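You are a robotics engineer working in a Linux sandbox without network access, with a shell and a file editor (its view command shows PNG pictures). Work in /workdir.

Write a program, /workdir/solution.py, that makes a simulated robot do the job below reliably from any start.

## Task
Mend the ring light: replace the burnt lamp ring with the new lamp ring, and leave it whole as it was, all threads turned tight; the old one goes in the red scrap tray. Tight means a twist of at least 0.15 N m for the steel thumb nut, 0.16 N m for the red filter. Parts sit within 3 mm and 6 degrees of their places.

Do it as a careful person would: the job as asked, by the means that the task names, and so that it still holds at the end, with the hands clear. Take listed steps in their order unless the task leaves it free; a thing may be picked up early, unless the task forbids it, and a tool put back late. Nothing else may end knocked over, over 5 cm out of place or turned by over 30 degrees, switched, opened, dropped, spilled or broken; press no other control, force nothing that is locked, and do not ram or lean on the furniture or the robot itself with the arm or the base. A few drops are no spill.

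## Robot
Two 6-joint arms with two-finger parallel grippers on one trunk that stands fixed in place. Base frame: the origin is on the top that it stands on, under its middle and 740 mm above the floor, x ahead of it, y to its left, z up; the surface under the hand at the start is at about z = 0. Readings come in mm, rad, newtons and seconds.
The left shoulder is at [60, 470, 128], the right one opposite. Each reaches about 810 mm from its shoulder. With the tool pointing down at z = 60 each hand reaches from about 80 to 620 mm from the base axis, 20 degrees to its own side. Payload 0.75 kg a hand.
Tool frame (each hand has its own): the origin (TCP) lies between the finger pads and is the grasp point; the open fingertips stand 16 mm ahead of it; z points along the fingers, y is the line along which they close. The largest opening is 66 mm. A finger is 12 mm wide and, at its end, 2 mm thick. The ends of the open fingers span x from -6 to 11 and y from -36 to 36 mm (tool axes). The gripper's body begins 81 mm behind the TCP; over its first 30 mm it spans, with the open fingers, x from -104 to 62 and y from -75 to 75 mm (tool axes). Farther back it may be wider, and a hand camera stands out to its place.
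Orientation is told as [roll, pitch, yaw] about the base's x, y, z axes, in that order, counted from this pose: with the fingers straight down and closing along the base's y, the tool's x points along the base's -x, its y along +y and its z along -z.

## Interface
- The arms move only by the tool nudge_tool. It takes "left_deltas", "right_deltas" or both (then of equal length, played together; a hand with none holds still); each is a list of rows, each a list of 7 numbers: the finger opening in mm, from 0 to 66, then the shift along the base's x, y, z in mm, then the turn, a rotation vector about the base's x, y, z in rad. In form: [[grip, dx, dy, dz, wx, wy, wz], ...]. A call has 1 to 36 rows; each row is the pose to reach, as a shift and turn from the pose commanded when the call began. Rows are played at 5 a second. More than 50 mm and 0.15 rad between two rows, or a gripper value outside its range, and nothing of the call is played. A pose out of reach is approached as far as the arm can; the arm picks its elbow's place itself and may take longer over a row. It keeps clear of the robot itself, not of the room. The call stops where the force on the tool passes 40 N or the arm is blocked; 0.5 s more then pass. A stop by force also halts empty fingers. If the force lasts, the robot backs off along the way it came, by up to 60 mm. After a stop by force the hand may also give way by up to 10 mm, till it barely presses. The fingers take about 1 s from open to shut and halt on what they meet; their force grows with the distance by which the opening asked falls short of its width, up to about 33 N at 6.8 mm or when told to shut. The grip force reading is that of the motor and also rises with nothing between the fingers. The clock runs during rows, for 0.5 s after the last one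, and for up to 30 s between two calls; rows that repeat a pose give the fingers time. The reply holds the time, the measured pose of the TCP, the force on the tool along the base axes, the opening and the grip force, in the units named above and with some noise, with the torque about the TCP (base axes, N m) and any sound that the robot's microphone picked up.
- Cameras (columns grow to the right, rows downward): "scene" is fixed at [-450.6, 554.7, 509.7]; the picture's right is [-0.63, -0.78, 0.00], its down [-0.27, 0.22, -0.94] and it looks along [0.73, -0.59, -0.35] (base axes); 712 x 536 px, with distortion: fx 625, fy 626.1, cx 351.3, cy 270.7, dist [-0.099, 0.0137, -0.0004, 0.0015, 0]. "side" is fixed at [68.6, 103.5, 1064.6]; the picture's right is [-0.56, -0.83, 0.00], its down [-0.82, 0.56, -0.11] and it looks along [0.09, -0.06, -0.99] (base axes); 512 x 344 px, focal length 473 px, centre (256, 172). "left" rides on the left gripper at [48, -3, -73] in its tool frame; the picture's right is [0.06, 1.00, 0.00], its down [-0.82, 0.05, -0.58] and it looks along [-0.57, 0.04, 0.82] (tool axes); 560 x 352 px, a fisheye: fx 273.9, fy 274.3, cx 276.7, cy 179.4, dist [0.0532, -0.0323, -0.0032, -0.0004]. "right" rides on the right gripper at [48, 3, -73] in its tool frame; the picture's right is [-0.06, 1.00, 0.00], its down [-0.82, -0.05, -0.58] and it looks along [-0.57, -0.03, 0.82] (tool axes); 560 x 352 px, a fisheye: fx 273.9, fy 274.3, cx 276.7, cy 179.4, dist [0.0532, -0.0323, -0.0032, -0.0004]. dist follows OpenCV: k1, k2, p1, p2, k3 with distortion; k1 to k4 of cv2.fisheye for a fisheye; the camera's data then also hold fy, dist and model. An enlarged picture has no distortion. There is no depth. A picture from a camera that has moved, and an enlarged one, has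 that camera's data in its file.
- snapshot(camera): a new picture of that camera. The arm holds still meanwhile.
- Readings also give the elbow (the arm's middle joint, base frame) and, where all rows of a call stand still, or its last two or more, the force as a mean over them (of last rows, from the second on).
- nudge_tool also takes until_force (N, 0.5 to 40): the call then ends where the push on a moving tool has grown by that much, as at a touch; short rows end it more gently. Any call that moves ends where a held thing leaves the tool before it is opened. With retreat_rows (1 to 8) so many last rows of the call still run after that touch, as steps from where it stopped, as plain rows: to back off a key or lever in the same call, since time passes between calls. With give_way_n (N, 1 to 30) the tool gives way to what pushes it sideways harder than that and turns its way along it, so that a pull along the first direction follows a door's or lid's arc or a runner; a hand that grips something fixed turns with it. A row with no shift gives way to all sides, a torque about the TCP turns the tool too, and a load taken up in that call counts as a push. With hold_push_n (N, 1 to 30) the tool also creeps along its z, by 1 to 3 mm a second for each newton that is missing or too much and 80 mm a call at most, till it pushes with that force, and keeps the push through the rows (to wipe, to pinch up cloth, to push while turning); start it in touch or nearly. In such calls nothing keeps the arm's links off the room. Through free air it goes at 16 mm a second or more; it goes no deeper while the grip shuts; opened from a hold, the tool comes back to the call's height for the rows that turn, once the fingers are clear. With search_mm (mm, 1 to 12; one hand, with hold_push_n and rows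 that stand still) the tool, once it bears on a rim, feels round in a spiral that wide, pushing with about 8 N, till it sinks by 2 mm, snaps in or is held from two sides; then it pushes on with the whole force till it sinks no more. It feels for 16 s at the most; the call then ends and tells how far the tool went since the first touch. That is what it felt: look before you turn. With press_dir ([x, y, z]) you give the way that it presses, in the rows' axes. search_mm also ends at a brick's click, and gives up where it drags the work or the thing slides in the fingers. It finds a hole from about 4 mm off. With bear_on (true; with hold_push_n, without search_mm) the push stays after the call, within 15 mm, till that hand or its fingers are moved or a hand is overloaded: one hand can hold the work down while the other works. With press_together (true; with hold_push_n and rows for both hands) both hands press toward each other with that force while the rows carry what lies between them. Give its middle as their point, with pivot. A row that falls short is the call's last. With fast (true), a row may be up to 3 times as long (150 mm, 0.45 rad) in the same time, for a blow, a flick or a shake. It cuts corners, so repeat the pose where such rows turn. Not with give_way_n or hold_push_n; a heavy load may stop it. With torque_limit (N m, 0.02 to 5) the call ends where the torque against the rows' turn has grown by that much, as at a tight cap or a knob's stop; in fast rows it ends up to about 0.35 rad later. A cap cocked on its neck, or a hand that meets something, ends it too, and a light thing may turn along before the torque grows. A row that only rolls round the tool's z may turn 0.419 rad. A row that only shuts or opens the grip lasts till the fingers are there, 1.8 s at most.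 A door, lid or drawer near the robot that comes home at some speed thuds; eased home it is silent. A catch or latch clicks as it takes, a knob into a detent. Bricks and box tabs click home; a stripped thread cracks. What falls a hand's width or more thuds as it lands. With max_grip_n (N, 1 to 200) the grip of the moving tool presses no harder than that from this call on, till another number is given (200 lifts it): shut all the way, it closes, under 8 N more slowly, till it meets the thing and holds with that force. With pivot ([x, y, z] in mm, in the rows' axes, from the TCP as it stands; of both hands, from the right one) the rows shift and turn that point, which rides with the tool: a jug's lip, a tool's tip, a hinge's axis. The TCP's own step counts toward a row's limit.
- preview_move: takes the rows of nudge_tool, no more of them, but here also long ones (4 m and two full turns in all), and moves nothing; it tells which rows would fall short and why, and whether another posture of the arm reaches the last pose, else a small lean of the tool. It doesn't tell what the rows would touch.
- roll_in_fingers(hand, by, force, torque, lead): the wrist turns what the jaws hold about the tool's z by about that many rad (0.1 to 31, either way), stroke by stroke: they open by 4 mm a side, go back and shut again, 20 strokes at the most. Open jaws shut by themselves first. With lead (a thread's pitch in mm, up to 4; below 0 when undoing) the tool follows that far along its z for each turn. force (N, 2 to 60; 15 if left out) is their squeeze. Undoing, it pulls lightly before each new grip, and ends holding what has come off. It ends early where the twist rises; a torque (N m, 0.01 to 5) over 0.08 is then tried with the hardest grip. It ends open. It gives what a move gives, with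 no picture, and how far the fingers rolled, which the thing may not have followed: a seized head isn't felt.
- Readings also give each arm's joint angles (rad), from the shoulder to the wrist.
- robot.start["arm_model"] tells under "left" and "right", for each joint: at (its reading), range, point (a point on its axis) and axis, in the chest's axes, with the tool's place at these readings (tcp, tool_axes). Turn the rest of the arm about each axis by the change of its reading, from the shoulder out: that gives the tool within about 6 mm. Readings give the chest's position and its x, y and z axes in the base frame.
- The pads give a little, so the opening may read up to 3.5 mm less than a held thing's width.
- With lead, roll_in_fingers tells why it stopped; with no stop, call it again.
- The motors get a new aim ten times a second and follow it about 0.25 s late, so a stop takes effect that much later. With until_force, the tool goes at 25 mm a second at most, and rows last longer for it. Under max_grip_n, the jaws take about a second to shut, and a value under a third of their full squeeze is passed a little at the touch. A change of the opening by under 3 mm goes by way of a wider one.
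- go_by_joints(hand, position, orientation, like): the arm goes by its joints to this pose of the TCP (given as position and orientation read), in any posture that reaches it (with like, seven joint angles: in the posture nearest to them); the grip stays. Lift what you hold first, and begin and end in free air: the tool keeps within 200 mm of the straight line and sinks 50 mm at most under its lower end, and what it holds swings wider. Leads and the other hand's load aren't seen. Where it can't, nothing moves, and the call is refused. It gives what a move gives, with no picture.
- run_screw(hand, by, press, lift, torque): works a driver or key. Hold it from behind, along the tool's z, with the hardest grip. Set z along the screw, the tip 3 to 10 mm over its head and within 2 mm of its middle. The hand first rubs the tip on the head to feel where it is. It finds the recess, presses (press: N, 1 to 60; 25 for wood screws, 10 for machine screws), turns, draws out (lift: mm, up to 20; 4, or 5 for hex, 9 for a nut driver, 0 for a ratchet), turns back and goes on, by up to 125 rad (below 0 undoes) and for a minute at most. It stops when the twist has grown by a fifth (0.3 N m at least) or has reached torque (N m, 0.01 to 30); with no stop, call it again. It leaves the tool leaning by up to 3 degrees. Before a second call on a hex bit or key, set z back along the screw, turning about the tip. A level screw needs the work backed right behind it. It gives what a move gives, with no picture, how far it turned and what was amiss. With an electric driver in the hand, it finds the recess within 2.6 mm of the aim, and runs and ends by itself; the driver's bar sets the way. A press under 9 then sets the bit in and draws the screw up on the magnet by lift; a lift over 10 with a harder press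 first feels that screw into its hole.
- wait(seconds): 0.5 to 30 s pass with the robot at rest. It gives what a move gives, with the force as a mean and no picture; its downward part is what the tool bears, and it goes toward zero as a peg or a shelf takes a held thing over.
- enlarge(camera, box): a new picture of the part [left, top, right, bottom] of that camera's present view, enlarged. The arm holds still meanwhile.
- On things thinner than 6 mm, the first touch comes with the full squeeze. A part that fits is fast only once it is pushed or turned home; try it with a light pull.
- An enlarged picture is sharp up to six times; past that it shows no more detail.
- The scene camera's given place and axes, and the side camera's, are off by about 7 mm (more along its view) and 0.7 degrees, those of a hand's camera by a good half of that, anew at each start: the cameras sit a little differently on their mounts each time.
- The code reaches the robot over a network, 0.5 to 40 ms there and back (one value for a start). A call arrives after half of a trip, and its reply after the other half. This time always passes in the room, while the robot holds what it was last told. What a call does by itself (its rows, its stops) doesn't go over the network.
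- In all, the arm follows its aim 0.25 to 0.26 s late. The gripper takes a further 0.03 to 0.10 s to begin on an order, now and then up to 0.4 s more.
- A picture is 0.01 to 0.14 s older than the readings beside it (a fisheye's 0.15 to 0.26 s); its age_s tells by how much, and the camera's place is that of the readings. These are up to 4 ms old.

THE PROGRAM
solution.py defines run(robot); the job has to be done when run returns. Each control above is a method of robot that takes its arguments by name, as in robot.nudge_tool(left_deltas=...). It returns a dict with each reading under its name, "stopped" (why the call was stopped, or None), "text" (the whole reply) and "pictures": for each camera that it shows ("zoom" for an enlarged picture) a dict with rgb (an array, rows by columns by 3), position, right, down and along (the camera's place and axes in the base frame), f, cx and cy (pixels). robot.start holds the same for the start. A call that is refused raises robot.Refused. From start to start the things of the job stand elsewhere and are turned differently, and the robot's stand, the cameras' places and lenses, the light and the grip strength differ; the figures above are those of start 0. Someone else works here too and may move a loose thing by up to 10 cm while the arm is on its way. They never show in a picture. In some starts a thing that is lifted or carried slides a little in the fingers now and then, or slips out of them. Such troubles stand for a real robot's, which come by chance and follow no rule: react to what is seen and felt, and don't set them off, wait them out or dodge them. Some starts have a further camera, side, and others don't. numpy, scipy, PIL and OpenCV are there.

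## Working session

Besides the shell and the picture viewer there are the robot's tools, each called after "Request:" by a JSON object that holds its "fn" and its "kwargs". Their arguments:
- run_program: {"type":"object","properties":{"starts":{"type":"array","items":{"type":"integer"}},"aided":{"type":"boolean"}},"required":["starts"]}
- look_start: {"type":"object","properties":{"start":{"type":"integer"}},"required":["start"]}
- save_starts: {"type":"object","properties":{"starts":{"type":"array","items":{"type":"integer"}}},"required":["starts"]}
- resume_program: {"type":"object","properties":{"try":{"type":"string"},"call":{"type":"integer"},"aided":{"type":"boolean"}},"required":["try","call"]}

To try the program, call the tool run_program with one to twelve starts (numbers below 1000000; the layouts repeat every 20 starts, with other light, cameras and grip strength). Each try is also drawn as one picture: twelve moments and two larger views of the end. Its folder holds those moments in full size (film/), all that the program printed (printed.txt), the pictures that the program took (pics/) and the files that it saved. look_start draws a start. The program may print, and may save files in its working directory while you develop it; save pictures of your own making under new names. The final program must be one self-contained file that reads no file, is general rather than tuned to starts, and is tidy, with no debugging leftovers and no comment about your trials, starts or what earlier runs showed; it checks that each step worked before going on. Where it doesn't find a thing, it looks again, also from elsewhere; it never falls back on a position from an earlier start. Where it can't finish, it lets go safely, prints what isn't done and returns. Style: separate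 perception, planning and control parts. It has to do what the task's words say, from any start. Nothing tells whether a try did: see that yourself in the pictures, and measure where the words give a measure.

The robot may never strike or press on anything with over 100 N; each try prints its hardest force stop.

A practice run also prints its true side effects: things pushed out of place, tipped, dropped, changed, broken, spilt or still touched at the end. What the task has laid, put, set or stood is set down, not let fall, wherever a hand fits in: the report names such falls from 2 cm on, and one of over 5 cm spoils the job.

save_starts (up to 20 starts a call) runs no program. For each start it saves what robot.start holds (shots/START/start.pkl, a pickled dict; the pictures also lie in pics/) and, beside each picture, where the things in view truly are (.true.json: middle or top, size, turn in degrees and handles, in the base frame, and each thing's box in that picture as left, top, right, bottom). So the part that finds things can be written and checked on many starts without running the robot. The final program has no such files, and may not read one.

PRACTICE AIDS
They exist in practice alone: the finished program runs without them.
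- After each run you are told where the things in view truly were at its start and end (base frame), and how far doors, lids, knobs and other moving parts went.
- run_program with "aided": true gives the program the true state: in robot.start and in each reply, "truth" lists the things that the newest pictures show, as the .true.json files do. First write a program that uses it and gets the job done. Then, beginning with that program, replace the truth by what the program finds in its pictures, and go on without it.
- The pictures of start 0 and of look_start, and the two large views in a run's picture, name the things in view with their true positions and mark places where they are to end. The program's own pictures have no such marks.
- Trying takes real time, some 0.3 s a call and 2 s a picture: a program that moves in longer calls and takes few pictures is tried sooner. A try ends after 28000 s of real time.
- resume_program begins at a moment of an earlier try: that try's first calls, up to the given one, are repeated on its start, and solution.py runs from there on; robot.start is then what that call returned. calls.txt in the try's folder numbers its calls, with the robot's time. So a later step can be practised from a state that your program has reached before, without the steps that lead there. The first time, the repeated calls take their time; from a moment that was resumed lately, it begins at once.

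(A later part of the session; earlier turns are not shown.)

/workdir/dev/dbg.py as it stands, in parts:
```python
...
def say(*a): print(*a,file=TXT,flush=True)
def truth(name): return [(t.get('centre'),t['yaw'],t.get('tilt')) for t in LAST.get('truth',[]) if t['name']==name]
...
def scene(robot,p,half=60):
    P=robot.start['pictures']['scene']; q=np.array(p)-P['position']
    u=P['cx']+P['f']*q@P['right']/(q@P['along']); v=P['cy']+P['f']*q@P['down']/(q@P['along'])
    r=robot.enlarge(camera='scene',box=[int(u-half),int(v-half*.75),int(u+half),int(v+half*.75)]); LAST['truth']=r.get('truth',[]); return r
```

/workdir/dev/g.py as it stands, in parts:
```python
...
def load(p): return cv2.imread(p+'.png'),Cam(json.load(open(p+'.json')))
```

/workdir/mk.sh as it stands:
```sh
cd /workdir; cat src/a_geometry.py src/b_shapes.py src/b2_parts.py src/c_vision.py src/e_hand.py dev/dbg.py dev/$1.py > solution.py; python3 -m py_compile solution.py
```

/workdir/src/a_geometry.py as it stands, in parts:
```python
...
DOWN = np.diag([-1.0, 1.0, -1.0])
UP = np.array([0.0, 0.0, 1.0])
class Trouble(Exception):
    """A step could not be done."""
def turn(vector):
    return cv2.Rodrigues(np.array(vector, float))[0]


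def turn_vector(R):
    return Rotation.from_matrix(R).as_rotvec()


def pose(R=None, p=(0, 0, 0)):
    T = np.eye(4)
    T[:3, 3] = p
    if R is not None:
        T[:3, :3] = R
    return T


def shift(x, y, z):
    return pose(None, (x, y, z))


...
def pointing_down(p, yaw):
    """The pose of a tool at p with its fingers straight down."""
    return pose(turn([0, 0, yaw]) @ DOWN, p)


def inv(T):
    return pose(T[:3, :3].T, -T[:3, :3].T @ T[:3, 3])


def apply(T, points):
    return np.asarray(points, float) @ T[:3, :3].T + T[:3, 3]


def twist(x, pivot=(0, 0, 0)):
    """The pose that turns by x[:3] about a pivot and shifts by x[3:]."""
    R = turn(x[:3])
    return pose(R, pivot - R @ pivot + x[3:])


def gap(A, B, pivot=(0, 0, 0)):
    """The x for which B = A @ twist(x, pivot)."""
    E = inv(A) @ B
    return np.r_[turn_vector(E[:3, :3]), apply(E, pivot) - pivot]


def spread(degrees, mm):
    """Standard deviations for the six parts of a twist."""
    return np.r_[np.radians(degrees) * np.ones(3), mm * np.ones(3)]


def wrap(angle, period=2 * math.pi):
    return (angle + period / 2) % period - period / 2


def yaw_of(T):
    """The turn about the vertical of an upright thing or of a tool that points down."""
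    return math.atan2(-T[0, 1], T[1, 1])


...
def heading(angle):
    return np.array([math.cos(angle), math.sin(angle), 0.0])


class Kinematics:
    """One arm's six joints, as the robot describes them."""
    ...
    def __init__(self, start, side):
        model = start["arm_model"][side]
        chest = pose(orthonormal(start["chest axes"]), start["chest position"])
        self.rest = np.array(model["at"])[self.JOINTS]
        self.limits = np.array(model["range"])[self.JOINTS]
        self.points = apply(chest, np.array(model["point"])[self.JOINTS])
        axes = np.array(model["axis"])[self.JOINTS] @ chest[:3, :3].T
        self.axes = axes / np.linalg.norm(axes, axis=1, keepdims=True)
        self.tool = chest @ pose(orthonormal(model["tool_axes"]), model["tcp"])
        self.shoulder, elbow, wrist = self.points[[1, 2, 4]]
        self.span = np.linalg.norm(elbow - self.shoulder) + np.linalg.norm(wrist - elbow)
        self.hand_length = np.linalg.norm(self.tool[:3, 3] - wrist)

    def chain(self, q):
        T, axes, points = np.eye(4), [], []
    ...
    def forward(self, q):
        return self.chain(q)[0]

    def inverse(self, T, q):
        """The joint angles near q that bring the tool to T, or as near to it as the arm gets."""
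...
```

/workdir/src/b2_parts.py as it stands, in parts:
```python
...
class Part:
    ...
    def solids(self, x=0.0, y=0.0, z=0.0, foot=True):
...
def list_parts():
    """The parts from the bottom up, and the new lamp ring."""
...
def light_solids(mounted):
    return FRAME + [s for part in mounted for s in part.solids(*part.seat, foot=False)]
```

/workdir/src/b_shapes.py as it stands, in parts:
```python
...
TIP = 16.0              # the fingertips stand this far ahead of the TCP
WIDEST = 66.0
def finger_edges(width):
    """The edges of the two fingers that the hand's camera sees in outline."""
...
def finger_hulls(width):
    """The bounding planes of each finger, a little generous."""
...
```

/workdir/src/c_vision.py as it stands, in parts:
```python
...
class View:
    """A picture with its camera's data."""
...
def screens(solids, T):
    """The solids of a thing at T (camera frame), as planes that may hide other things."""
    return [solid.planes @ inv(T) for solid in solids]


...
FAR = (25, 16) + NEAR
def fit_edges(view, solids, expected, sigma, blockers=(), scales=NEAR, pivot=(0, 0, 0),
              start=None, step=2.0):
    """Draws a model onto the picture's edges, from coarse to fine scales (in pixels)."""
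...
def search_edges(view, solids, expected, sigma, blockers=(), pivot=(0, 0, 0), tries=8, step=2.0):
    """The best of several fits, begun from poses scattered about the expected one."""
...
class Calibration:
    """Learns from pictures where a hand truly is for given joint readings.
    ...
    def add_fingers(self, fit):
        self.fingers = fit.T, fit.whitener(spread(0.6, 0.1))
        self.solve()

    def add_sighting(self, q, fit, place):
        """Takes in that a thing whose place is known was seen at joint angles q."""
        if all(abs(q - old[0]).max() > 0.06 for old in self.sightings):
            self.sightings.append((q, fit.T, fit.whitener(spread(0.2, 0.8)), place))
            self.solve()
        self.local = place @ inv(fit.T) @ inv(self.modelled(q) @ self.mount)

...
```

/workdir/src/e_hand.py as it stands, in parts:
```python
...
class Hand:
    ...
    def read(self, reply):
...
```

```bash
cd /workdir; cat > dev/t8.py <<'EOF'
import pickle,numpy as np
from scipy.optimize import least_squares
np.set_printoptions(precision=3,suppress=True,linewidth=170)
for s in range(3):
  L=pickle.load(open(f'runs/009_start{s}/log.pkl','rb'))
  for seg in (L[1:81],L[82:]):
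    qc=np.degrees([l['qs'][-1] for l in seg]); q=np.degrees([l['q'] for l in seg]); n=np.array([len(l['qs']) for l in seg])
    out=[]
    for j in range(6):
      def m(x,j=j):
        sag,b,cr=x[:3]; c=qc[1:,j]-sag; p=np.clip(q[:-1,j],c-b,c+b); return p+(c-p)*(1-np.exp(-cr*(n[1:]*.2+.5)))
      r=least_squares(lambda x:m(x)-q[1:,j],[np.mean(qc[:,j]-q[:,j]),[.1,.6,.45,.2,.25,.1][j],.05]); out.append([*r.x,r.fun.std()])
    out=np.array(out).T; print(s,'sag',out[0],'b',out[1],'cr',out[2],'rms',out[3])
L=pickle.load(open(f'runs/009_start0/log.pkl','rb'))[1:81]
qc=np.degrees([l['qs'][-1] for l in L]); q=np.degrees([l['q'] for l in L]); n=[len(l['qs']) for l in L]
for j in (1,2):
  o=np.argsort(qc[1:,j]-q[:-1,j])
  print(j,' '.join('%.2f>%.2f(%d)'%(qc[i+1,j]-q[i,j],qc[i+1,j]-q[i+1,j],n[i+1]) for i in o))
EOF
python3 dev/t8.py
```

```text
0 sag [ 0.47  -0.675  0.237 -0.99  -0.806  0.423] b [0.158 0.724 0.603 0.217 0.304 0.13 ] cr [ 0.136 -0.027  0.434  0.391  0.22   0.107] rms [0.065 0.104 0.171 0.091 0.168 0.118]
0 sag [ 0.78   1.065 -0.088 -1.024 -1.236  1.259] b [0.166 0.487 0.367 0.187 0.383 0.057] cr [ 0.418  0.201  0.152  0.216  0.358 -0.593] rms [0.146 0.137 0.098 0.123 0.123 0.261]
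1 sag [ 0.448 -0.76   0.611 -1.14  -1.38   0.302] b [0.186 1.008 0.445 0.198 0.357 0.242] cr [0.278 0.066 0.071 0.302 0.843 0.194] rms [0.07  0.105 0.24  0.114 0.234 0.128]
1 sag [ 1.199  1.497  0.154 -1.309 -2.108  1.859] b [0.247 0.428 0.486 0.186 0.247 0.137] cr [ 0.326  0.071  0.097  0.416  0.19  -0.083] rms [0.172 0.175 0.111 0.114 0.137 0.261]
2 sag [ 0.434 -1.231  1.111 -1.079 -1.501  0.258] b [0.21  0.911 0.888 0.218 0.293 0.123] cr [ 0.139  0.046  0.676  0.254  0.366 -0.003] rms [0.051 0.131 0.354 0.094 0.246 0.107]
2 sag [ 1.218  1.146  0.11  -1.209 -1.698  1.926] b [0.191 0.563 0.409 0.219 0.337 0.232] cr [0.283 0.144 0.161 0.294 0.108 0.753] rms [0.148 0.151 0.12  0.13  0.092 0.248]
1 -2.41>-1.64(4) -2.00>-1.45(8) -1.99>-1.54(8) -1.89>-1.11(1) -1.82>-1.30(1) -1.82>-1.59(2) -1.78>-1.59(1) -1.66>-1.54(8) -1.64>-1.26(1) -1.55>-1.42(8) -1.55>-1.40(1) -1.52>-1.35(2) -1.52>-1.42(1) -1.51>-1.36(4) -1.50>-1.38(1) -1.48>-1.41(4) -1.47>-1.38(1) -1.45>-1.45(3) -1.40>-1.43(3) -1.34>-1.30(4) -1.32>-1.36(1) -1.22>-1.18(8) -1.22>-1.13(8) -1.15>-1.28(1) -1.08>-1.05(1) -1.07>-1.08(3) -1.07>-0.97(2) -1.05>-1.07(1) -1.03>-1.09(4) -1.00>-0.99(4) -0.99>-0.92(1) -0.95>-0.91(3) -0.94>-0.98(1) -0.93>-0.95(2) -0.93>-0.94(8) -0.92>-0.93(1) -0.85>-0.92(1) -0.84>-0.87(1) -0.83>-0.75(2) -0.74>-0.75(8) -0.73>-0.71(8) -0.62>-0.56(4) -0.61>-0.62(2) -0.61>-0.60(2) -0.60>-0.60(1) -0.49>-0.47(1) -0.47>-0.43(1) -0.46>-0.64(4) -0.38>-0.15(1) -0.17>-0.15(8) -0.17>-0.19(2) -0.13>-0.15(1) -0.12>-0.10(2) -0.12>-0.03(2) -0.09>-0.01(8) -0.04>-0.09(8) -0.04>-0.09(2) 0.00>0.02(1) 0.02>-0.04(1) 0.04>0.11(2) 0.07>0.02(3) 0.08>0.08(3) 0.09>-0.25(1) 0.10>-0.22(4) 0.11>0.04(2) 0.14>0.12(3) 0.19>0.23(3) 0.25>0.14(3) 0.26>0.29(3) 0.27>0.24(8) 0.29>0.06(1) 0.39>-0.11(4) 0.41>0.26(4) 0.48>-0.06(4) 0.49>0.07(2) 0.57>0.07(4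) 0.71>0.14(4) 0.71>0.08(8) 0.89>0.19(1)
2 -1.39>-0.23(8) -0.95>0.36(4) -0.89>-0.15(2) -0.84>-0.18(2) -0.74>-0.20(2) -0.66>-0.50(1) -0.57>-0.41(3) -0.53>-0.13(2) -0.46>0.02(4) -0.29>-0.18(8) -0.24>0.30(2) -0.22>0.02(1) -0.20>-0.08(2) -0.18>-0.09(3) -0.18>0.38(4) -0.15>-0.11(4) -0.11>-0.10(3) -0.09>-0.02(1) -0.08>0.07(1) -0.08>-0.00(1) -0.07>-0.09(1) -0.07>-0.13(1) -0.01>0.06(1) -0.00>0.18(3) 0.04>0.00(1) 0.04>0.12(8) 0.05>0.20(4) 0.10>0.16(1) 0.10>0.13(8) 0.11>0.22(4) 0.12>0.24(8) 0.12>0.38(1) 0.17>0.07(3) 0.18>0.16(3) 0.20>0.38(2) 0.22>0.23(2) 0.24>0.34(4) 0.25>0.21(1) 0.27>0.32(1) 0.27>0.30(8) 0.32>0.14(3) 0.32>0.32(1) 0.33>0.17(4) 0.33>0.33(1) 0.36>0.26(4) 0.38>0.22(2) 0.38>0.45(4) 0.39>0.50(1) 0.44>0.28(1) 0.44>0.51(4) 0.56>0.34(8) 0.57>0.40(1) 0.58>0.75(1) 0.60>0.47(8) 0.61>0.65(1) 0.64>0.18(8) 0.64>0.66(3) 0.65>0.68(3) 0.66>0.64(8) 0.66>0.22(1) 0.70>0.25(4) 0.72>0.54(4) 0.74>-0.02(2) 0.78>0.59(4) 0.79>0.44(2) 0.81>0.70(3) 0.82>0.91(1) 0.84>0.68(8) 0.87>0.74(1) 0.87>0.81(2) 0.94>0.60(2) 0.97>0.71(8) 1.01>0.81(1) 1.07>0.34(8) 1.08>0.42(1) 1.10>0.43(2) 1.23>0.55(8) 1.41>0.66(1) 1.71>0.61(1)
```

```bash
cd /workdir; cat > dev/t9.py <<'EOF'
import pickle,numpy as np,sys
exec(open('src/a_geometry.py').read())
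np.set_printoptions(precision=2,suppress=True,linewidth=170)
for s in range(3):
  K=Kinematics(pickle.load(open(f'shots/{s}/start.pkl','rb')),'left')
  L=pickle.load(open(f'runs/009_start{s}/log.pkl','rb'))
  for seg in (L[1:81],L[82:]):
    tau=[];lag=[]
    for l in seg:
        T,ax,pt=K.chain(l['q']); J=np.r_[ax.T,np.cross(ax,T[:3,3]-pt).T/1000]
        tau.append(J.T@np.r_[l['M'],l['F']]); lag.append(l['qs'][-1]-l['q'])
    tau=np.array(tau);lag=np.array(lag); o=[]
    for j in range(6):
        a,b=np.polyfit(lag[:,j],tau[:,j],1); o.append([a,np.degrees(-b/a),(tau[:,j]-a*lag[:,j]-b).std(),tau[:,j].std()])
    o=np.array(o).T; print(s,'k',o[0],'zero',o[1],'res',o[2],'sd',o[3])
EOF
python3 dev/t9.py
```

```text
0 k [ -18.9   -28.74 -110.12   -6.51  -26.75   -0.53] zero [ 0.48 -0.2   0.25 -0.87 -1.08  0.17] res [0.21 0.44 0.89 0.1  0.79 0.02] sd [0.22 0.54 1.08 0.1  0.79 0.02]
0 k [  -0.5   -14.32 -158.13  -11.55  -17.46   -1.4 ] zero [-0.22  1.29 -0.09 -0.92 -1.58  1.61] res [0.11 0.29 0.48 0.1  0.47 0.03] sd [0.11 0.31 0.91 0.11 0.48 0.03]
1 k [-10.67 -20.84 -94.32  -9.23 -24.     0.26] zero [ 0.56 -0.14  0.63 -1.16 -1.63 -0.2 ] res [0.27 0.67 1.15 0.12 1.   0.02] sd [0.27 0.71 1.33 0.12 1.01 0.02]
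1 k [   3.35  -14.71 -143.62   -8.22   23.23   -1.42] zero [ 1.3   1.73  0.13 -1.27 -1.76  1.98] res [0.12 0.34 0.56 0.1  0.52 0.03] sd [0.12 0.35 1.06 0.1  0.53 0.03]
2 k [-21.27 -11.72 -21.48  -9.39 -58.4   -1.58] zero [ 0.45  0.2   1.24 -1.1  -1.58  0.42] res [0.26 0.69 1.37 0.1  1.14 0.03] sd [0.26 0.7  1.38 0.11 1.17 0.03]
2 k [  -5.07  -12.65 -149.93   -3.79  -13.73   -0.85] zero [ 1.39  1.58  0.11 -1.09 -2.26  1.76] res [0.12 0.31 0.47 0.1  0.5  0.03] sd [0.12 0.32 0.94 0.1  0.5  0.03]
```

```bash
cd /workdir; cp src/e_hand.py dev/e_hand_v1.py; cat > src/e_hand.py <<'EOF'
# ======================================================================================
# Control: one hand
# ======================================================================================

class Hand:
    """Moves one hand to true poses, allowing for its joints' sag, friction and play.

    The robot takes rows as steps from the pose that it was last told, so that pose is kept
    here as the aim. It lies off the reading by the sag, and ahead of it by the stiction.
    """

    STICTION = np.radians([0.15, 0.6, 0.4, 0.18, 0.25, 0.11])   # a joint trails its aim by this
    PLAY = np.radians([0.1, 0.05, 0.05, 0.14, 0.06, 0.07])      # a link trails its motor by this
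    SLIGHT = np.radians([0.02, 0.05, 0.05, 0.06, 0.06, 0.1])    # not worth a move
    CLOSE_UP = [137, 0, 417, 280]

    def __init__(self, robot, side):
        self.robot, self.side = robot, side
        self.arm = Kinematics(robot.start, side)
        self.motors, self.slack, self.sag = None, np.zeros(6), np.zeros(6)
        self.opening = WIDEST
        self.read(robot.start)
        self.aim = self.reading
        mount = inv(self.reading) @ View(robot.start["pictures"][side]).camera
        self.calibration = Calibration(self.arm, mount)

    def read(self, reply):
        def get(name):
            return np.array(reply[f"{self.side}_{name}"], float)

        R = Rotation.from_euler("xyz", get("orientation")).as_matrix() @ DOWN
        self.reading = pose(R, get("position"))
        self.track(self.arm.inverse(self.reading, get("joint angles")[Kinematics.JOINTS]))
        self.width, self.force, self.moment = float(get("width")), get("contact_force"), get("moment")
        self.stopped = reply.get("stopped")

    def track(self, motors):
        if self.motors is not None:
            self.slack = np.clip(self.slack - (motors - self.motors), -self.PLAY, self.PLAY)
        self.motors = motors

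    @property
    def joints(self):
        return self.motors + self.slack

    @property
    def tool(self):
        return self.calibration.tool(self.joints)

    @property
    def position(self):
        return self.tool[:3, 3]

    @property
    def camera(self):
        return self.tool @ self.calibration.mount

    def picture(self, close=True):
        """A picture from the hand's camera: enlarged about the fingertips, or its whole view."""
        if close:
            view = View(self.robot.enlarge(camera=self.side, box=self.CLOSE_UP)["pictures"]["zoom"])
        else:
            view = View(self.robot.snapshot(camera=self.side)["pictures"][self.side])
        self.track(self.arm.inverse(view.camera @ inv(self.calibration.nominal_mount), self.motors))
        view.camera = self.camera
        view.fingers = [planes @ self.calibration.mount for planes in finger_hulls(self.width)]
        return view

    def begin_at(self, p, yaw):
        """Goes to a pose as the motors read it, which makes the aim known."""
        self.read(self.robot.go_by_joints(hand=self.side, position=[float(v) for v in p],
                                          orientation=[0.0, 0.0, float(yaw)]))
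        self.aim = pointing_down(p, yaw)

    def play(self, steps, **options):
        """Leads the aim through (motor angles, opening) steps, in as many calls as they need."""
        rows, last = [], self.aim
        for angles, opening in steps:
            T = self.arm.forward(angles + self.sag)
            x = gap(last, T)
            swing = np.linalg.norm(x[:3]) / (0.41 if np.linalg.norm(x[:2]) < 0.002 else 0.145)
            count = math.ceil(max(1, swing, np.linalg.norm(x[3:]) / 48))
            rows += [(last @ twist(x * (i + 1) / count), opening) for i in range(count)]
            last = T
        for first in range(0, len(rows), 36):
            call = rows[first:first + 36]
            deltas = [[float(v) for v in (opening, *(T - self.aim)[:3, 3],
                                          *turn_vector(T[:3, :3] @ self.aim[:3, :3].T))]
                      for T, opening in call]
            self.read(self.robot.nudge_tool(**{f"{self.side}_deltas": deltas}, **options))
            self.aim, self.opening = call[-1]
            if self.stopped:
                self.aim = self.reading
                return

    def drive(self, path, learn=True, **options):
        """Leads the links through closely spaced joint angles, and leaves the joints relaxed."""
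        steps, links, ways = [], self.joints, np.zeros(6)
        for following in path:
            moving = abs(following - links) * math.sqrt(len(path)) > self.SLIGHT
            ways = np.where(moving, np.sign(following - links), ways)
            links = following
            motors = np.where(ways != 0, links + ways * self.PLAY, self.motors)
            steps.append((motors + ways * self.STICTION, self.opening))
        self.play(steps + [steps[-1], (motors, self.opening)], **options)
        if learn and not self.stopped:
            self.sag += 0.5 * np.clip(motors - self.motors, -0.02, 0.02)

    def move(self, goal, pace=30.0, yaw_change=None, **options):
        """One straight move to a true pose, at most pace mm a row."""
        start = self.tool
        if yaw_change is None:
            yaw_change = wrap(yaw_of(goal) - yaw_of(start))
        lean = turn_vector((turn(UP * yaw_change) @ start[:3, :3]).T @ goal[:3, :3])
        way = goal[:3, 3] - start[:3, 3]
        count = math.ceil(max(1, np.linalg.norm(way) / pace, (abs(yaw_change) + np.linalg.norm(lean)) / 0.13))
        path = [self.joints]
        for t in np.arange(1, count + 1) / count:
            T = pose(turn(UP * yaw_change * t) @ start[:3, :3] @ turn(lean * t), start[:3, 3] + way * t)
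            path.append(self.calibration.joints(T, path[-1]))
        self.drive(path[1:], **options)

    def joint_step(self, way, spin=(0, 0, 0), free=(0, 1, 3, 4, 5)):
        """The change of the free joints that shifts the fingertips, and turns them as far as it can."""
        T, axes, points = self.arm.chain(self.joints + self.calibration.x[:6])
        J = np.r_[axes.T * 30, np.cross(axes, apply(T, (0, 0, TIP)) - points).T]
        change = np.zeros(6)
        change[list(free)] = np.linalg.lstsq(J[:, free], np.r_[np.multiply(spin, 30), way], rcond=None)[0]
        return change

    def miss(self, goal):
        """The shift of the fingertips and the turn that are missing to a true pose."""
        tool = self.tool
        return apply(goal, (0, 0, TIP)) - apply(tool, (0, 0, TIP)), turn_vector(goal[:3, :3] @ tool[:3, :3].T)

    def settle(self, goal, within=0.6, pace=30.0, tries=5):
        """Moves to a true pose. The last bit is left to the joints that stick the least."""
        for _ in range(tries):
            way, spin = self.miss(goal)
            high = abs(way[2]) > within + 1
            if np.linalg.norm(way[:2]) < within and not high and np.linalg.norm(spin) < 0.012 * (within + 1):
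                return True
            if np.linalg.norm(way) > 4 or np.linalg.norm(spin) > 0.012 * (within + 1):
                self.move(goal, pace)
            else:
                self.drive([self.joints + self.joint_step(way * [1, 1, high], spin)])
            if self.stopped:
                break
        return False

    def jaws(self, opening, **options):
        opening = float(np.clip(opening, 0, WIDEST))
        self.play([(self.motors, opening)] * 2, **options)

    def strain(self, push):
        """The motor angles that press down (above 0) or pull up by so many mm past the stiction."""
        change = self.joint_step((0, 0, -push), free=range(6))
        return self.motors + change + self.STICTION * np.sign(change) * (abs(change) > self.SLIGHT)

    def roll(self, angle, start, end, opening, pace=0.4, **options):
        """Turns the hand clockwise about its own axis, while the other motors go from start to end."""
        count = math.ceil(abs(angle) / pace)
        steps = [(start, self.opening)] + [(start, opening)] * (opening != self.opening)
        steps += [(start + np.eye(6)[5] * self.arm.clockwise * angle * (i + 1) / count, opening) for i in range(count)]
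        self.play(steps + [(end + np.eye(6)[5] * self.arm.clockwise * angle, opening)] * 2, **options)
EOF
python3 - <<'EOF'
import pickle,numpy as np
exec(open('/workdir/src/a_geometry.py').read())
for side in('left','right'):
    K=Kinematics(pickle.load(open(f'/workdir/shots/0/start.pkl','rb')),side); print(K.axes[5]@K.tool[:3,2], K.limits[5], np.cross(K.axes[5],K.tool[:3,3]-K.points[5]))
EOF
```

```text
-0.9999996667626859 [-3.05433  3.05433] [-0.01643608  0.06457442  0.00075001]
0.9999996915445638 [-3.05433  3.05433] [-0.00283313 -0.11706923  0.00149998]
```

```bash
cd /workdir; python3 - <<'EOF'
p='src/a_geometry.py'; s=open(p).read()
s=s.replace("""        self.hand_length = np.linalg.norm(self.tool[:3, 3] - wrist)
""","""        self.hand_length = np.linalg.norm(self.tool[:3, 3] - wrist)
        self.clockwise = np.eye(6)[5] * np.sign(self.axes[5] @ self.tool[:3, 2])
""")
open(p,'w').write(s)
p='src/e_hand.py'; s=open(p).read()
s=s.replace("np.eye(6)[5] * self.arm.clockwise","self.arm.clockwise")
open(p,'w').write(s)
EOF
cat > dev/e4.py <<'EOF'
LOG=[]
class X:
  def __init__(s,robot):
    s.robot=robot; LAST.update(robot.start); c=np.array(truth('red filter')[0][0]); c[2]=0; s.c=c; s.W=pose(None,c)
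    s.parts=list_parts(); s.on=s.parts[:8]
  def look(s,h,wide=False,held=None,tag=''):
    v=h.picture(); S=light_solids(s.on); T0=inv(v.camera)@s.W; bl=list(v.fingers)
    if held: bl+=screens(held[0].solids(),inv(h.calibration.mount)@held[1])
    if wide: f=search_edges(v,S,T0,spread(4,10),bl,Calibration.PIVOT,tries=24)
    else: f=fit_edges(v,S,T0,spread(.5,3),bl,pivot=Calibration.PIVOT)
    h.calibration.add_sighting(h.joints,f,s.W)
    LOG.append(dict(rgb=v.rgb,f=v.focal,c=v.centre,T=f.T,M=h.calibration.mount,on=[p.name for p in s.on],width=h.width,truth=LAST.get('truth'),tag=tag,W=s.W,held=held and (held[0].name,held[1])))
    say('look %.2f'%f.score,'innov',gap(T0,f.T,Calibration.PIVOT)*[57,57,57,1,1,1],'tcp',h.position-s.c,'tilt',np.degrees(h.tool[:2,2]))
    return v
  def go(s,h,p,yaw,within=.6,pace=30):
    G=pointing_down(p,yaw); t=LAST['t']; ok=h.settle(G,within,pace); w,r=h.miss(G); say('  go',within,ok,'%.1f'%(LAST['t']-t),w,np.degrees(r),'sag',np.degrees(h.sag))
  def st(s,h,n,p=None): say('    t%.0f'%LAST['t'],h.position-(s.c if p is None else p),'yaw %.0f'%np.degrees(yaw_of(h.tool)),'w',h.width,'F',h.force,'M',h.moment,truth(n))
  def unscrew(s,h,part,y0,sweep,N):
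    seat=s.c+part.seat; p=seat+UP*(part.hold+TIP)+.7*heading(y0)
    s.go(h,p+UP*25,y0,2); h.jaws(part.width+8); s.look(h); s.go(h,p+UP*12,y0,.8); s.look(h); s.go(h,p,y0,pace=5); s.look(h); s.go(h,p,y0,.8)
    s.on=[q for q in s.on if q is not part]; tot=0
    for k in range(20):
        z=h.position[2]; h.roll(-sweep,h.motors,h.strain(-6),0); tot+=sweep; s.st(h,N,p)
        if h.position[2]-z>4: break
        h.roll(sweep,h.motors,h.motors,part.width+7); s.st(h,N,p); s.go(h,p+UP*tot/6.28,y0,1)
    return inv(h.tool)@pose(None,h.position-UP*(part.hold+TIP))
  def away(s,h,part,grip,spot,N):
    yaw=yaw_of(h.tool); p=h.position; p[2]=170; h.move(pointing_down(p,yaw),pace=6,learn=False); s.look(h,held=(part,grip),tag='held'); s.st(h,N); scene(s.robot,s.c+[0,0,120],50)
    if h.stopped or h.width<5: raise Trouble('lost')
    h.move(pointing_down([*spot,170],yaw)); s.go(h,[*spot,TIP+part.hold+12],yaw,2); s.st(h,N,np.zeros(3)); h.move(pointing_down([*spot,TIP+part.hold-4],yaw),pace=4,learn=False); s.st(h,N,np.zeros(3))
    h.jaws(min(66,part.width+14)); s.st(h,N,np.zeros(3)); h.move(pointing_down([*spot,60],yaw))
    v=h.picture(); LOG.append(dict(rgb=v.rgb,f=v.focal,c=v.centre,T=inv(v.camera)@shift(*spot,0),M=h.calibration.mount,width=h.width,truth=LAST.get('truth'),tag='table',part=part.name))
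    h.move(pointing_down([*spot,170],yaw)); s.st(h,N)
  def lift(s,h,part,yaw,N):
    seat=s.c+part.seat; p=seat+UP*(part.hold+TIP)+3*heading(yaw); h.jaws(64)
    s.go(h,[*p[:2],165],yaw,2); s.look(h); s.go(h,p+UP*14,yaw,.8,pace=12); s.look(h); s.go(h,p,yaw,pace=5); s.look(h); s.go(h,p,yaw,pace=5); h.jaws(0); s.st(h,N,p)
    s.on=[q for q in s.on if q is not part]
    return inv(h.tool)@pose(None,seat)
  def setup(s):
    robot=s.robot; c=s.c; L=Hand(robot,'left'); R=Hand(robot,'right')
    R.begin_at([280,-440,260],.5); L.begin_at([200,250,200],0)
    say(LAST['text']); say(np.degrees(L.arm.inverse(L.aim,L.motors)-L.motors))
    v=L.picture(); f=fit_edges(v,finger_edges(L.width),inv(L.calibration.mount),spread(.4,4),scales=FAR); L.calibration.add_fingers(f); say(f.score,L.calibration.x[6:12])
    s.go(L,c+[-40,0,200],0,5); s.look(L,True)
    s.go(L,c+[0,60,180],-1.57,5); s.look(L,True)
    s.go(L,c+[-50,50,170],-.8,5); s.look(L)
    return L
def run(robot):
  try:
    s=X(robot); L=s.setup(); P=s.parts; r=math.radians
    g=s.unscrew(L,P[7],r(-150),r(120),'red filter'); s.away(L,P[7],g,(200,200),'red filter')
    for i,spot in((5,(260,220)),(6,(320,220))):
        p=s.c+[0,P[i].seat[1],175]; L.move(pointing_down(p,r(-90))); y=yaw_of(L.tool)-(L.motors[5]+2.7)
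        say('J6',L.motors[5],'y',y); L.move(pointing_down(p,y),yaw_change=y-yaw_of(L.tool)); say('J6',L.motors[5])
        g=s.unscrew(L,P[i],y,5.3,'steel thumb nut'); s.away(L,P[i],g,spot,'steel thumb nut')
    for i,spot,N in((4,(120,260),'lamp clamp'),(3,(230,290),'polariser ring'),(2,(310,290),'diffuser ring'),(1,(230,370),'reflector ring'),(0,(310,370),'burnt lamp ring')):
        g=s.lift(L,P[i],r(-90),N); s.away(L,P[i],g,spot,N)
    L.jaws(66)
    for d,y in(([-60,0,170],0),([-90,0,150],0),([0,90,160],-90),([-50,50,170],-45),([0,0,170],-90),([0,0,160],-45)):
        s.go(L,s.c+d,r(y),4); s.look(L,tag='bare')
    s.go(L,[250,330,200],r(-90),9); scene(robot,s.c+[0,0,90],45); scene(robot,[250,280,0],130)
  finally:
    pickle.dump(LOG,open('log.pkl','wb'))
EOF
sh mk.sh e4
```

```text
(no output)
```

```bash
cd /workdir; python3 - <<'EOF'
p='src/e_hand.py'; s=open(p).read()
a=s.index("    def move(self"); b=s.index("    def joint_step")
s=s[:a]+'''    def joints_for(self, goal):
        """The joint angles at a true pose, with the last joint within half a turn of its middle."""
        q = self.calibration.joints(goal, self.joints)
        return np.r_[q[:5], wrap(q[5])]

    def move(self, goal, pace=30.0, **options):
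        """One straight move to a true pose, at most pace mm a row."""
        start, first, last = self.tool, self.joints, self.joints_for(goal)
        way = goal[:3, 3] - start[:3, 3]
        spin = wrap(yaw_of(goal) - yaw_of(start))
        lean = turn_vector((turn(UP * spin) @ start[:3, :3]).T @ goal[:3, :3])
        count = math.ceil(max(1, np.linalg.norm(way) / pace, abs(last - first).max() / 0.12))
        path, q = [], first
        for t in np.arange(1, count + 1) / count:
            R = turn(UP * spin * t) @ start[:3, :3] @ turn(lean * t)
            q = self.calibration.joints(pose(R, start[:3, 3] + way * t), q)
            path.append(np.r_[q[:5], first[5] + (last[5] - first[5]) * t])
        self.drive(path, **options)

'''+s[b:]
open(p,'w').write(s)
p='dev/e4.py'; s=open(p).read()
s=s.replace(",yaw_change=y-yaw_of(L.tool)","")
open(p,'w').write(s)
EOF
sh mk.sh e4
```

```text
(no output)
```

Request:
{"fn": "run_program", "kwargs": {"starts": [0], "aided": true}}

```text
start 0: the program ran to its end; ended at 477 s after 270 calls; force stops 0; side effects: none; picture: runs/010_start0/film.png
truly, at the start (base frame, mm): lamp ring middle [128.0, 112.0, 7.0], turned 10.0 degrees; reflector ring middle [260.0, 80.0, 82.0], turned -90.0 degrees; diffuser ring middle [260.0, 80.0, 93.0], turned -90.0 degrees; polariser ring middle [260.0, 80.0, 103.0], turned -90.0 degrees; lamp clamp middle [260.0, 80.0, 113.0], turned -90.0 degrees; steel thumb nut middle [260.0, 123.0, 125.0], turned -90.0 degrees; steel thumb nut middle [260.0, 37.0, 125.0], turned -90.0 degrees; red filter middle [260.0, 80.0, 124.0], turned -90.0 degrees; burnt lamp ring middle [260.0, 80.0, 69.0], turned -90.0 degrees; red scrap tray top [230.0, -220.0, 4.0], turned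 -90.0 degrees; ring light leaflet middle [505.0, 198.0, 133.0], turned -80.0 degrees; scrap tray middle [230.0, -220.0, 14.0], turned -90.0 degrees
truly, at the end (base frame, mm): lamp ring middle [128.0, 112.0, 7.0], turned 10.0 degrees; reflector ring middle [232.0, 374.0, 6.0], turned -90.0 degrees; diffuser ring middle [309.0, 293.0, 5.0], turned -90.0 degrees; polariser ring middle [229.0, 294.0, 5.0], turned -89.0 degrees; lamp clamp middle [122.0, 268.0, 4.0], turned -90.0 degrees; steel thumb nut middle [262.0, 221.0, 8.0], turned 169.0 degrees; steel thumb nut middle [323.0, 219.0, 8.0], turned 163.0 degrees; red filter middle [202.0, 203.0, 7.0], turned 26.0 degrees; burnt lamp ring middle [312.0, 374.0, 7.0], turned -90.0 degrees; red scrap tray top [230.0, -220.0, 4.0], turned -90.0 degrees; ring light leaflet middle [505.0, 198.0, 133.0], turned -80.0 degrees; scrap tray middle [230.0, -220.0, 14.0], turned -90.0 degrees; pen pot middle [600.0, -420.0, 49.0], turned -90.0 degrees; notebook middle [550.0, 540.0, 7.0], turned -82.0 degrees
```

```bash
cd /workdir; head -n 110 runs/010*/log.txt | cut -c1-175
```

```text
t: 3.6
left_position: [201.2, 250.5, 196.2]
left_orientation: [0.016, 0.009, 0.002]
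left_contact_force: [2.1, -2.5, 2.3]
left_moment: [0.16, 0.02, -0.03]
left_width: 66.1
left_grip_force: 0.0
left_joint angles: [1.0, -0.305, 0.0, 1.997, 0.0, 1.468, 1.0]
left_elbow: [43.0, 498.5, 433.7]
right_position: [280.7, -438.9, 256.3]
right_orientation: [0.005, 0.017, 0.498]
right_contact_force: [3.4, 1.0, 2.2]
right_moment: [0.0, 0.11, -0.02]
right_width: 66.1
right_grip_force: 0.2
right_joint angles: [0.141, -0.433, 0.0, 1.901, -0.002, 1.693, -0.358]
right_elbow: [-9.6, -481.2, 423.7]
chest position: [-0.0, -0.1, 128.1]
chest axes: [[1.0, 0.0, 0.0], [0.0, 1.0, 0.0], [0.0, 0.0, 1.0]]
[ 0.23 -0.83 -0.01  0.06 -0.22  0.12]
0.9157968725167072 [ 0.    0.   -0.   -1.03 -1.91 -0.15]
  go 5 True 3.5 [0.5  0.2  5.51] [-0.76 -0.31 -0.35] sag [-0.08 -0.68 -0.47 -0.   -0.02 -0.12]
look 0.67 innov [ 2.96 -1.02 -2.42  8.75  8.26  2.47] tcp [-47.21  -5.66 193.29] tilt [-1.3  -2.19]
  go 5 True 7.9 [-1.52 -0.09  1.36] [-0.37  0.16  0.06] sag [-0.07 -0.84 -0.39  0.17 -0.05 -0.1 ]
look 0.69 innov [-0.53 -0.04  0.11  1.06 -0.71 -0.5 ] tcp [  1.23  60.33 179.87] tilt [0.33 0.68]
  go 5 True 7.1 [-0.14  0.86  0.6 ] [ 0.3  -0.28 -0.13] sag [ 0.02 -0.88 -0.4  -0.03  0.07 -0.04]
look 0.68 innov [ 0.22 -0.22 -0.16  1.64  0.59  0.79] tcp [-51.36  48.91 168.66] tilt [-0.45 -0.59]
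  go 2 True 4.8 [-0.68 -1.88 -2.06] [-0.2   0.03 -0.14] sag [ 0.09 -0.78 -0.34  0.03 -0.16 -0.05]
look 0.72 innov [ 0.11  0.19  0.22 -1.46 -0.62 -0.14] tcp [  2.12   1.8  164.64] tilt [0.19 0.09]
  go 0.8 True 1.6 [ 0.56  0.49 -0.92] [0.21 0.07 0.08] sag [ 0.05 -0.71 -0.37  0.02 -0.11 -0.05]
look 0.73 innov [ 0.19 -0.23 -0.08  1.64  0.92 -0.01] tcp [ -2.63  -1.74 149.86] tilt [-0.21 -0.36]
  go 0.6 True 1.7 [-0.01 -0.15  0.9 ] [-0.08 -0.   -0.09] sag [ 0.05 -0.74 -0.41  0.04 -0.07 -0.05]
look 0.70 innov [-0.12  0.18  0.02 -1.34 -1.23  0.2 ] tcp [  1.72   1.13 135.88] tilt [0.16 0.25]
  go 0.8 True 3.8 [ 0.24 -0.41  1.66] [-0.15 -0.11 -0.11] sag [ 0.04 -0.81 -0.45  0.06 -0.08 -0.05]
    t38 [ 0.29  0.2  -0.64] yaw -30 w 33.7 F [  1.2  -1.5 -16.6] M [-0.18 -0.23 -0.04] [([260.0, 80.0, 124.0], 30.0, 0)]
    t40 [ 0.38 -0.19 -0.7 ] yaw -150 w 42.1 F [ 0.   3.1 -0.5] M [-0.16 -0.03 -0.02] [([260.0, 80.0, 124.0], 30.0, 0)]
  go 1 True 0.0 [-0.4   0.2   1.03] [ 0.04  0.07 -0.23] sag [ 0.04 -0.81 -0.45  0.06 -0.08 -0.05]
    t43 [ 0.09  0.56 -0.51] yaw -30 w 34.2 F [ -0.6   0.3 -18.1] M [-0.12 -0.16 -0.05] [([260.0, 80.0, 125.0], 149.0, 0)]
    t46 [-0.03  0.56 -0.17] yaw -150 w 42.1 F [-1.5  2.1 -1.4] M [-0.17 -0.02  0.02] [([260.0, 80.0, 125.0], 149.0, 0)]
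  go 1 True 0.0 [ 0.05 -0.62  0.84] [-0.21 -0.06 -0.22] sag [ 0.04 -0.81 -0.45  0.06 -0.08 -0.05]
    t49 [0.35 0.36 0.62] yaw -30 w 33.8 F [  0.6   0.2 -17.1] M [-0.15 -0.23 -0.08] [([260.0, 80.0, 125.0], -91.0, 0)]
    t51 [ 0.53 -0.19  0.49] yaw -150 w 42.2 F [-0.7  0.3 -0.8] M [-0.06  0.03  0.03] [([260.0, 80.0, 125.0], -91.0, 0)]
  go 1 True 0.0 [-0.55  0.18  0.51] [-0.02  0.08 -0.05] sag [ 0.04 -0.81 -0.45  0.06 -0.08 -0.05]
    t54 [0.22 0.61 1.67] yaw -30 w 33.7 F [ -1.5   3.6 -17.8] M [-0.2  -0.12 -0.05] [([260.0, 80.0, 125.0], 28.0, 0)]
    t57 [ 0.47 -0.09  2.5 ] yaw -150 w 42.1 F [ 0.7 -1.5  0.3] M [-0.03  0.05  0.01] [([260.0, 80.0, 125.0], 28.0, 0)]
  go 1 True 0.0 [-0.45 -0.01 -1.16] [-0.35 -0.09  0.04] sag [ 0.04 -0.81 -0.45  0.06 -0.08 -0.05]
    t60 [0.3  0.47 3.93] yaw -31 w 34.0 F [ -1.    0.7 -17.5] M [-0.13 -0.16  0.03] [([260.0, 80.0, 126.0], 147.0, 0)]
    t62 [0.33 0.19 4.45] yaw -150 w 42.1 F [-1.4  1.6 -1. ] M [-0.08 -0.01  0.  ] [([260.0, 80.0, 126.0], 147.0, 0)]
  go 1 True 1.1 [-0.47  0.54  1.03] [-0.95 -0.5   0.17] sag [ 0.06 -0.88 -0.48  0.07  0.01  0.04]
    t66 [ 0.98 -0.02  1.08] yaw -30 w 34.1 F [  1.3   1.6 -18.2] M [-0.21 -0.08  0.01] [([260.0, 80.0, 126.0], -94.0, 0)]
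    t69 [0.81 0.05 1.38] yaw -150 w 42.0 F [-1.   1.4 -1.1] M [-0.07 -0.05  0.  ] [([260.0, 80.0, 126.0], -94.0, 0)]
  go 1 True 3.4 [-0.47 -0.16  0.92] [0.2  0.13 0.13] sag [ 0.03 -1.09 -0.66  0.03  0.14  0.13]
    t75 [-0.01  1.28  7.62] yaw -31 w 33.9 F [ 0.8 -1.6 -3.9] M [-0.13 -0.15 -0.02] [([260.0, 81.0, 133.0], 26.0, 1)]
look 0.72 innov [ 0.09 -0.26 -0.18 -0.01  0.47 -1.  ] tcp [ -0.45   1.23 172.71] tilt [-0.05 -0.17]
    t77 [ -0.45   1.23 172.71] yaw -30 w 33.9 F [ 1.8 -2.7  0.7] M [0.12 0.09 0.  ] [([259.0, 81.0, 159.0], 26.0, 0)]
  go 2 True 1.9 [-0.61  1.75 -0.96] [-0.02  0.17 -0.37] sag [-0.17 -0.75 -0.51  0.09  0.11 -0.28]
    t81 [200.56 198.25  33.46] yaw -30 w 33.9 F [ 0.  -0.1  0.5] M [0.07 0.03 0.01] [([202.0, 202.0, 20.0], 26.0, 0)]
    t83 [200.75 199.06  20.08] yaw -30 w 33.9 F [-1.4  1.9  4.4] M [-0.05 -0.21 -0.03] [([202.0, 203.0, 7.0], 26.0, 0)]
    t84 [200.86 199.1   19.97] yaw -30 w 49.1 F [-0.4 -1.  -1.5] M [-0.11 -0.06  0.02] [([202.0, 203.0, 7.0], 26.0, 0)]
    t88 [-61.03 121.13 173.27] yaw -31 w 49.1 F [-1.   0.7 -0.8] M [-0.05 -0.09  0.02] [([202.0, 203.0, 7.0], 26.0, 0)]
J6 -0.5696074405788013 y -3.699615919933274
J6 -2.69745433184543
  go 2 True 1.2 [-0.31 -0.48 -0.88] [ 0.03 -0.12 -0.05] sag [ 0.05 -0.63 -0.43 -0.11 -0.09  0.13]
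look 0.75 innov [ 0.06  0.19  0.13 -0.46 -0.44  0.47] tcp [  0.66  44.04 164.94] tilt [ 0.09 -0.11]
  go 0.8 False 6.1 [-0.64 -0.39  1.48] [ 0.27 -0.03 -0.11] sag [ 0.03 -0.8  -0.64 -0.13  0.11  0.12]
look 0.72 innov [-0.1  -0.19  0.04  0.57 -0.46  0.14] tcp [  0.31  43.88 150.7 ] tilt [-0.19 -0.21]
  go 0.6 True 2.9 [-0.33 -0.06 -0.62] [ 0.03  0.06 -0.09] sag [ 0.06 -0.78 -0.6  -0.01  0.08  0.08]
look 0.73 innov [ 0.05 -0.06  0.07  0.89  1.    0.19] tcp [ -0.91  41.88 140.26] tilt [-0.  -0.1]
  go 0.8 True 1.7 [-0.73  0.32 -0.03] [ 0.05 -0.03  0.01] sag [ 0.1  -0.71 -0.7   0.02  0.28  0.14]
    t112 [0.18 0.02 1.54] yaw 91 w 22.7 F [  2.   -1.9 -18.3] M [-0.22 -0.1  -0.03] [([260.0, 123.0, 126.0], -146.0, 0), ([260.0, 37.0, 125.0], -90.0, 0)]
    t116 [ 0.41 -0.46  3.26] yaw 148 w 30.9 F [-0.5  1.9 -1.4] M [-0.16 -0.02  0.01] [([260.0, 123.0, 126.0], -146.0, 0), ([260.0, 37.0, 125.0], -90.0, 0)]
  go 1 True 1.1 [ 0.37 -0.07 -0.15] [-0.65 -0.48  0.05] sag [ 0.1  -0.73 -0.67 -0.01  0.19  0.17]
    t122 [-0.16 -0.09  2.56] yaw 91 w 22.7 F [  0.5  -0.3 -16.8] M [-0.18 -0.09 -0.07] [([260.0, 123.0, 126.0], 159.0, 0), ([260.0, 37.0, 125.0], -90.0, 0)]
    t126 [-0.24 -0.53  2.91] yaw 148 w 30.6 F [ 0.1  0.4 -0.4] M [0.03 0.03 0.02] [([260.0, 123.0, 126.0], 159.0, 0), ([260.0, 37.0, 125.0], -90.0, 0)]
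  go 1 True 0.0 [ 0.39  0.32 -1.22] [-0.76 -0.52  0.07] sag [ 0.1  -0.73 -0.67 -0.01  0.19  0.17]
    t131 [-0.16 -0.4   5.54] yaw 91 w 22.3 F [  2.   -0.7 -18.4] M [-0.19 -0.14 -0.06] [([260.0, 123.0, 127.0], 106.0, 0), ([260.0, 37.0, 125.0], -90.0, 0)]
    t135 [-0.2  -0.45  5.57] yaw 148 w 31.2 F [-0.4 -0.1 -0.9] M [-0.08  0.    0.  ] [([260.0, 123.0, 127.0], 106.0, 0), ([260.0, 37.0, 125.0], -90.0, 0)]
  go 1 True 2.2 [-0.24 -0.25 -0.58] [ 0.09  0.07 -0.05] sag [ 0.06 -0.71 -0.7   0.01  0.13  0.1 ]
    t142 [ 0.02 -0.46  4.86] yaw 92 w 22.0 F [  0.2  -1.4 -17.3] M [-0.24 -0.09 -0.04] [([260.0, 123.0, 128.0], 47.0, 0), ([260.0, 37.0, 125.0], -90.0, 0)]
    t146 [-0.04 -0.88  5.72] yaw 148 w 31.2 F [-1.5  2.7 -1.6] M [-0.13 -0.02  0.02] [([260.0, 123.0, 128.0], 47.0, 0), ([260.0, 37.0, 125.0], -90.0, 0)]
  go 1 True 1.1 [ 0.63 -0.19 -0.61] [-0.36 -0.19  0.13] sag [ 0.02 -0.67 -0.74  0.05  0.06  0.13]
    t151 [-0.47  0.03  5.23] yaw 91 w 22.2 F [ -1.8   1.3 -19.9] M [-0.17 -0.1  -0.01] [([260.0, 123.0, 129.0], -13.0, 0), ([260.0, 37.0, 125.0], -90.0, 0)]
    t156 [ 0.05 -0.92  5.87] yaw 148 w 31.7 F [ 0.7 -1.   0.3] M [0.02 0.03 0.01] [([260.0, 123.0, 129.0], -13.0, 0), ([260.0, 37.0, 125.0], -90.0, 0)]
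  go 1 True 0.0 [ 0.01  0.82 -1.65] [-0.38 -0.2   0.37] sag [ 0.02 -0.67 -0.74  0.05  0.06  0.13]
    t160 [ 0.06 -0.82  7.67] yaw 91 w 22.0 F [ -1.2  -0.2 -19.6] M [-0.19 -0.11 -0.01] [([260.0, 123.0, 130.0], -72.0, 0), ([260.0, 37.0, 125.0], -90.0, 0)]
    t164 [ 0.49 -1.63  9.27] yaw 148 w 31.3 F [ 0.3  0.2 -0.4] M [ 0.14  0.04 -0.05] [([260.0, 123.0, 130.0], -72.0, 0), ([260.0, 37.0, 125.0], -90.0, 0)]
  go 1 True 2.3 [-0.58 -0.72  1.03] [-0.49 -0.32 -0.12] sag [ 0.03 -0.89 -0.55  0.02  0.03  0.13]
    t171 [0.69 0.58 4.66] yaw 92 w 22.1 F [  1.7  -3.6 -20.6] M [-0.22 -0.2   0.01] [([260.0, 123.0, 131.0], -133.0, 0), ([260.0, 37.0, 125.0], -90.0, 0)]
    t175 [ 0.91 -0.28  5.59] yaw 148 w 31.0 F [-0.6 -0.4 -0.1] M [-0.05 -0.07 -0.01] [([260.0, 123.0, 131.0], -133.0, 0), ([260.0, 37.0, 125.0], -90.0, 0)]
  go 1 True 0.0 [-0.85  0.21  0.32] [-0.25 -0.2  -0.06] sag [ 0.03 -0.89 -0.55  0.02  0.03  0.13]
    t180 [ 1.18 -0.82 11.38] yaw 91 w 22.3 F [ 0.6 -1.  -2.1] M [-0.18 -0.08 -0.06] [([260.0, 122.0, 136.0], 169.0, 0), ([260.0, 37.0, 125.0], -90.0, 0)]
look 0.92 innov [-0.13  0.01 -0.08  0.13  0.39 -0.52] tcp [  0.94  40.86 169.77] tilt [ 0.03 -0.03]
    t181 [  0.94  40.86 169.77] yaw 91 w 22.3 F [ 1.9 -2.  -1.2] M [0.03 0.05 0.  ] [([261.0, 122.0, 154.0], 169.0, 1), ([260.0, 37.0, 125.0], -90.0, 0)]
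  go 2 True 2.0 [-1.05 -0.56 -0.93] [ 0.15  0.17 -0.18] sag [ 0.11 -0.77 -0.61  0.07  0.23  0.06]
    t186 [261.   220.6   35.93] yaw 91 w 22.3 F [-1.4  1.5 -2.3] M [-0.18 -0.09  0.03] [([263.0, 223.0, 20.0], 170.0, 1), ([260.0, 37.0, 125.0], -90.0, 0)]
    t188 [260.48 218.94  23.27] yaw 91 w 22.0 F [-3.3  3.4  4.7] M [-0.15 -0.01  0.07] [([262.0, 221.0, 8.0], 169.0, 0), ([260.0, 37.0, 125.0], -90.0, 0)]
    t189 [259.91 218.77  22.98] yaw 91 w 38.3 F [-0.7  1.4 -2.3] M [-0.13 -0.15  0.  ] [([262.0, 221.0, 8.0], 169.0, 0), ([260.0, 37.0, 125.0], -90.0, 0)]
    t192 [  0.2  139.64 171.61] yaw 91 w 38.3 F [-1.2  0.8 -0.2] M [-0.01  0.11 -0.03] [([262.0, 221.0, 8.0], 169.0, 0), ([260.0, 37.0, 125.0], -90.0, 0)]
J6 -0.4715750362125654 y -3.79754602057976
J6 -2.7032133754833882
  go 2 True 2.3 [-0.1   0.69  0.75] [0.13 0.03 0.01] sag [ 0.06 -1.2  -0.47 -0.04  0.18  0.03]
look 0.72 innov [-0.11  0.14  0.12  0.35 -0.55  0.86] tcp [ -0.76 -43.15 163.65] tilt [ 0.3  -0.07]
  go 0.8 True 1.9 [-0.32 -0.12 -1.79] [0.2  0.21 0.01] sag [ 0.06 -1.03 -0.49  0.01  0.22 -0.01]
look 0.72 innov [ 0.21 -0.17 -0.14 -0.34  0.6  -0.05] tcp [  0.72 -42.85 154.15] tilt [-0.04 -0.49]
  go 0.6 True 1.7 [ 0.47  0.28 -1.18] [-0.15  0.16  0.21] sag [-0.02 -1.05 -0.35  0.12  0.06 -0.07]
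look 0.71 innov [ 0.06  0.16  0.05  0.2  -0.73  0.16] tcp [ -1.24 -42.48 140.42] tilt [0.34 0.07]
  go 0.8 True 0.0 [ 0.59 -0.11 -0.42] [-0.07  0.34  0.25] sag [-0.02 -1.05 -0.35  0.12  0.06 -0.07]
    t214 [-0.61  1.44  1.58] yaw 85 w 22.6 F [  0.6   1.8 -17.7] M [-0.18 -0.07 -0.05] [([262.0, 221.0, 8.0], 169.0, 0), ([260.0, 37.0, 126.0], -142.0, 0)]
    t219 [-0.67  1.41  1.82] yaw 142 w 31.4 F [ 0.9 -2.1  0.1] M [-0.09 -0.02  0.04] [([262.0, 221.0, 8.0], 169.0, 0), ([260.0, 37.0, 126.0], -142.0, 0)]
  go 1 True 1.2 [-0.07  0.61 -1.44] [0.35 0.11 0.27] sag [-0.02 -1.07 -0.31  0.09  0.09  0.08]
```

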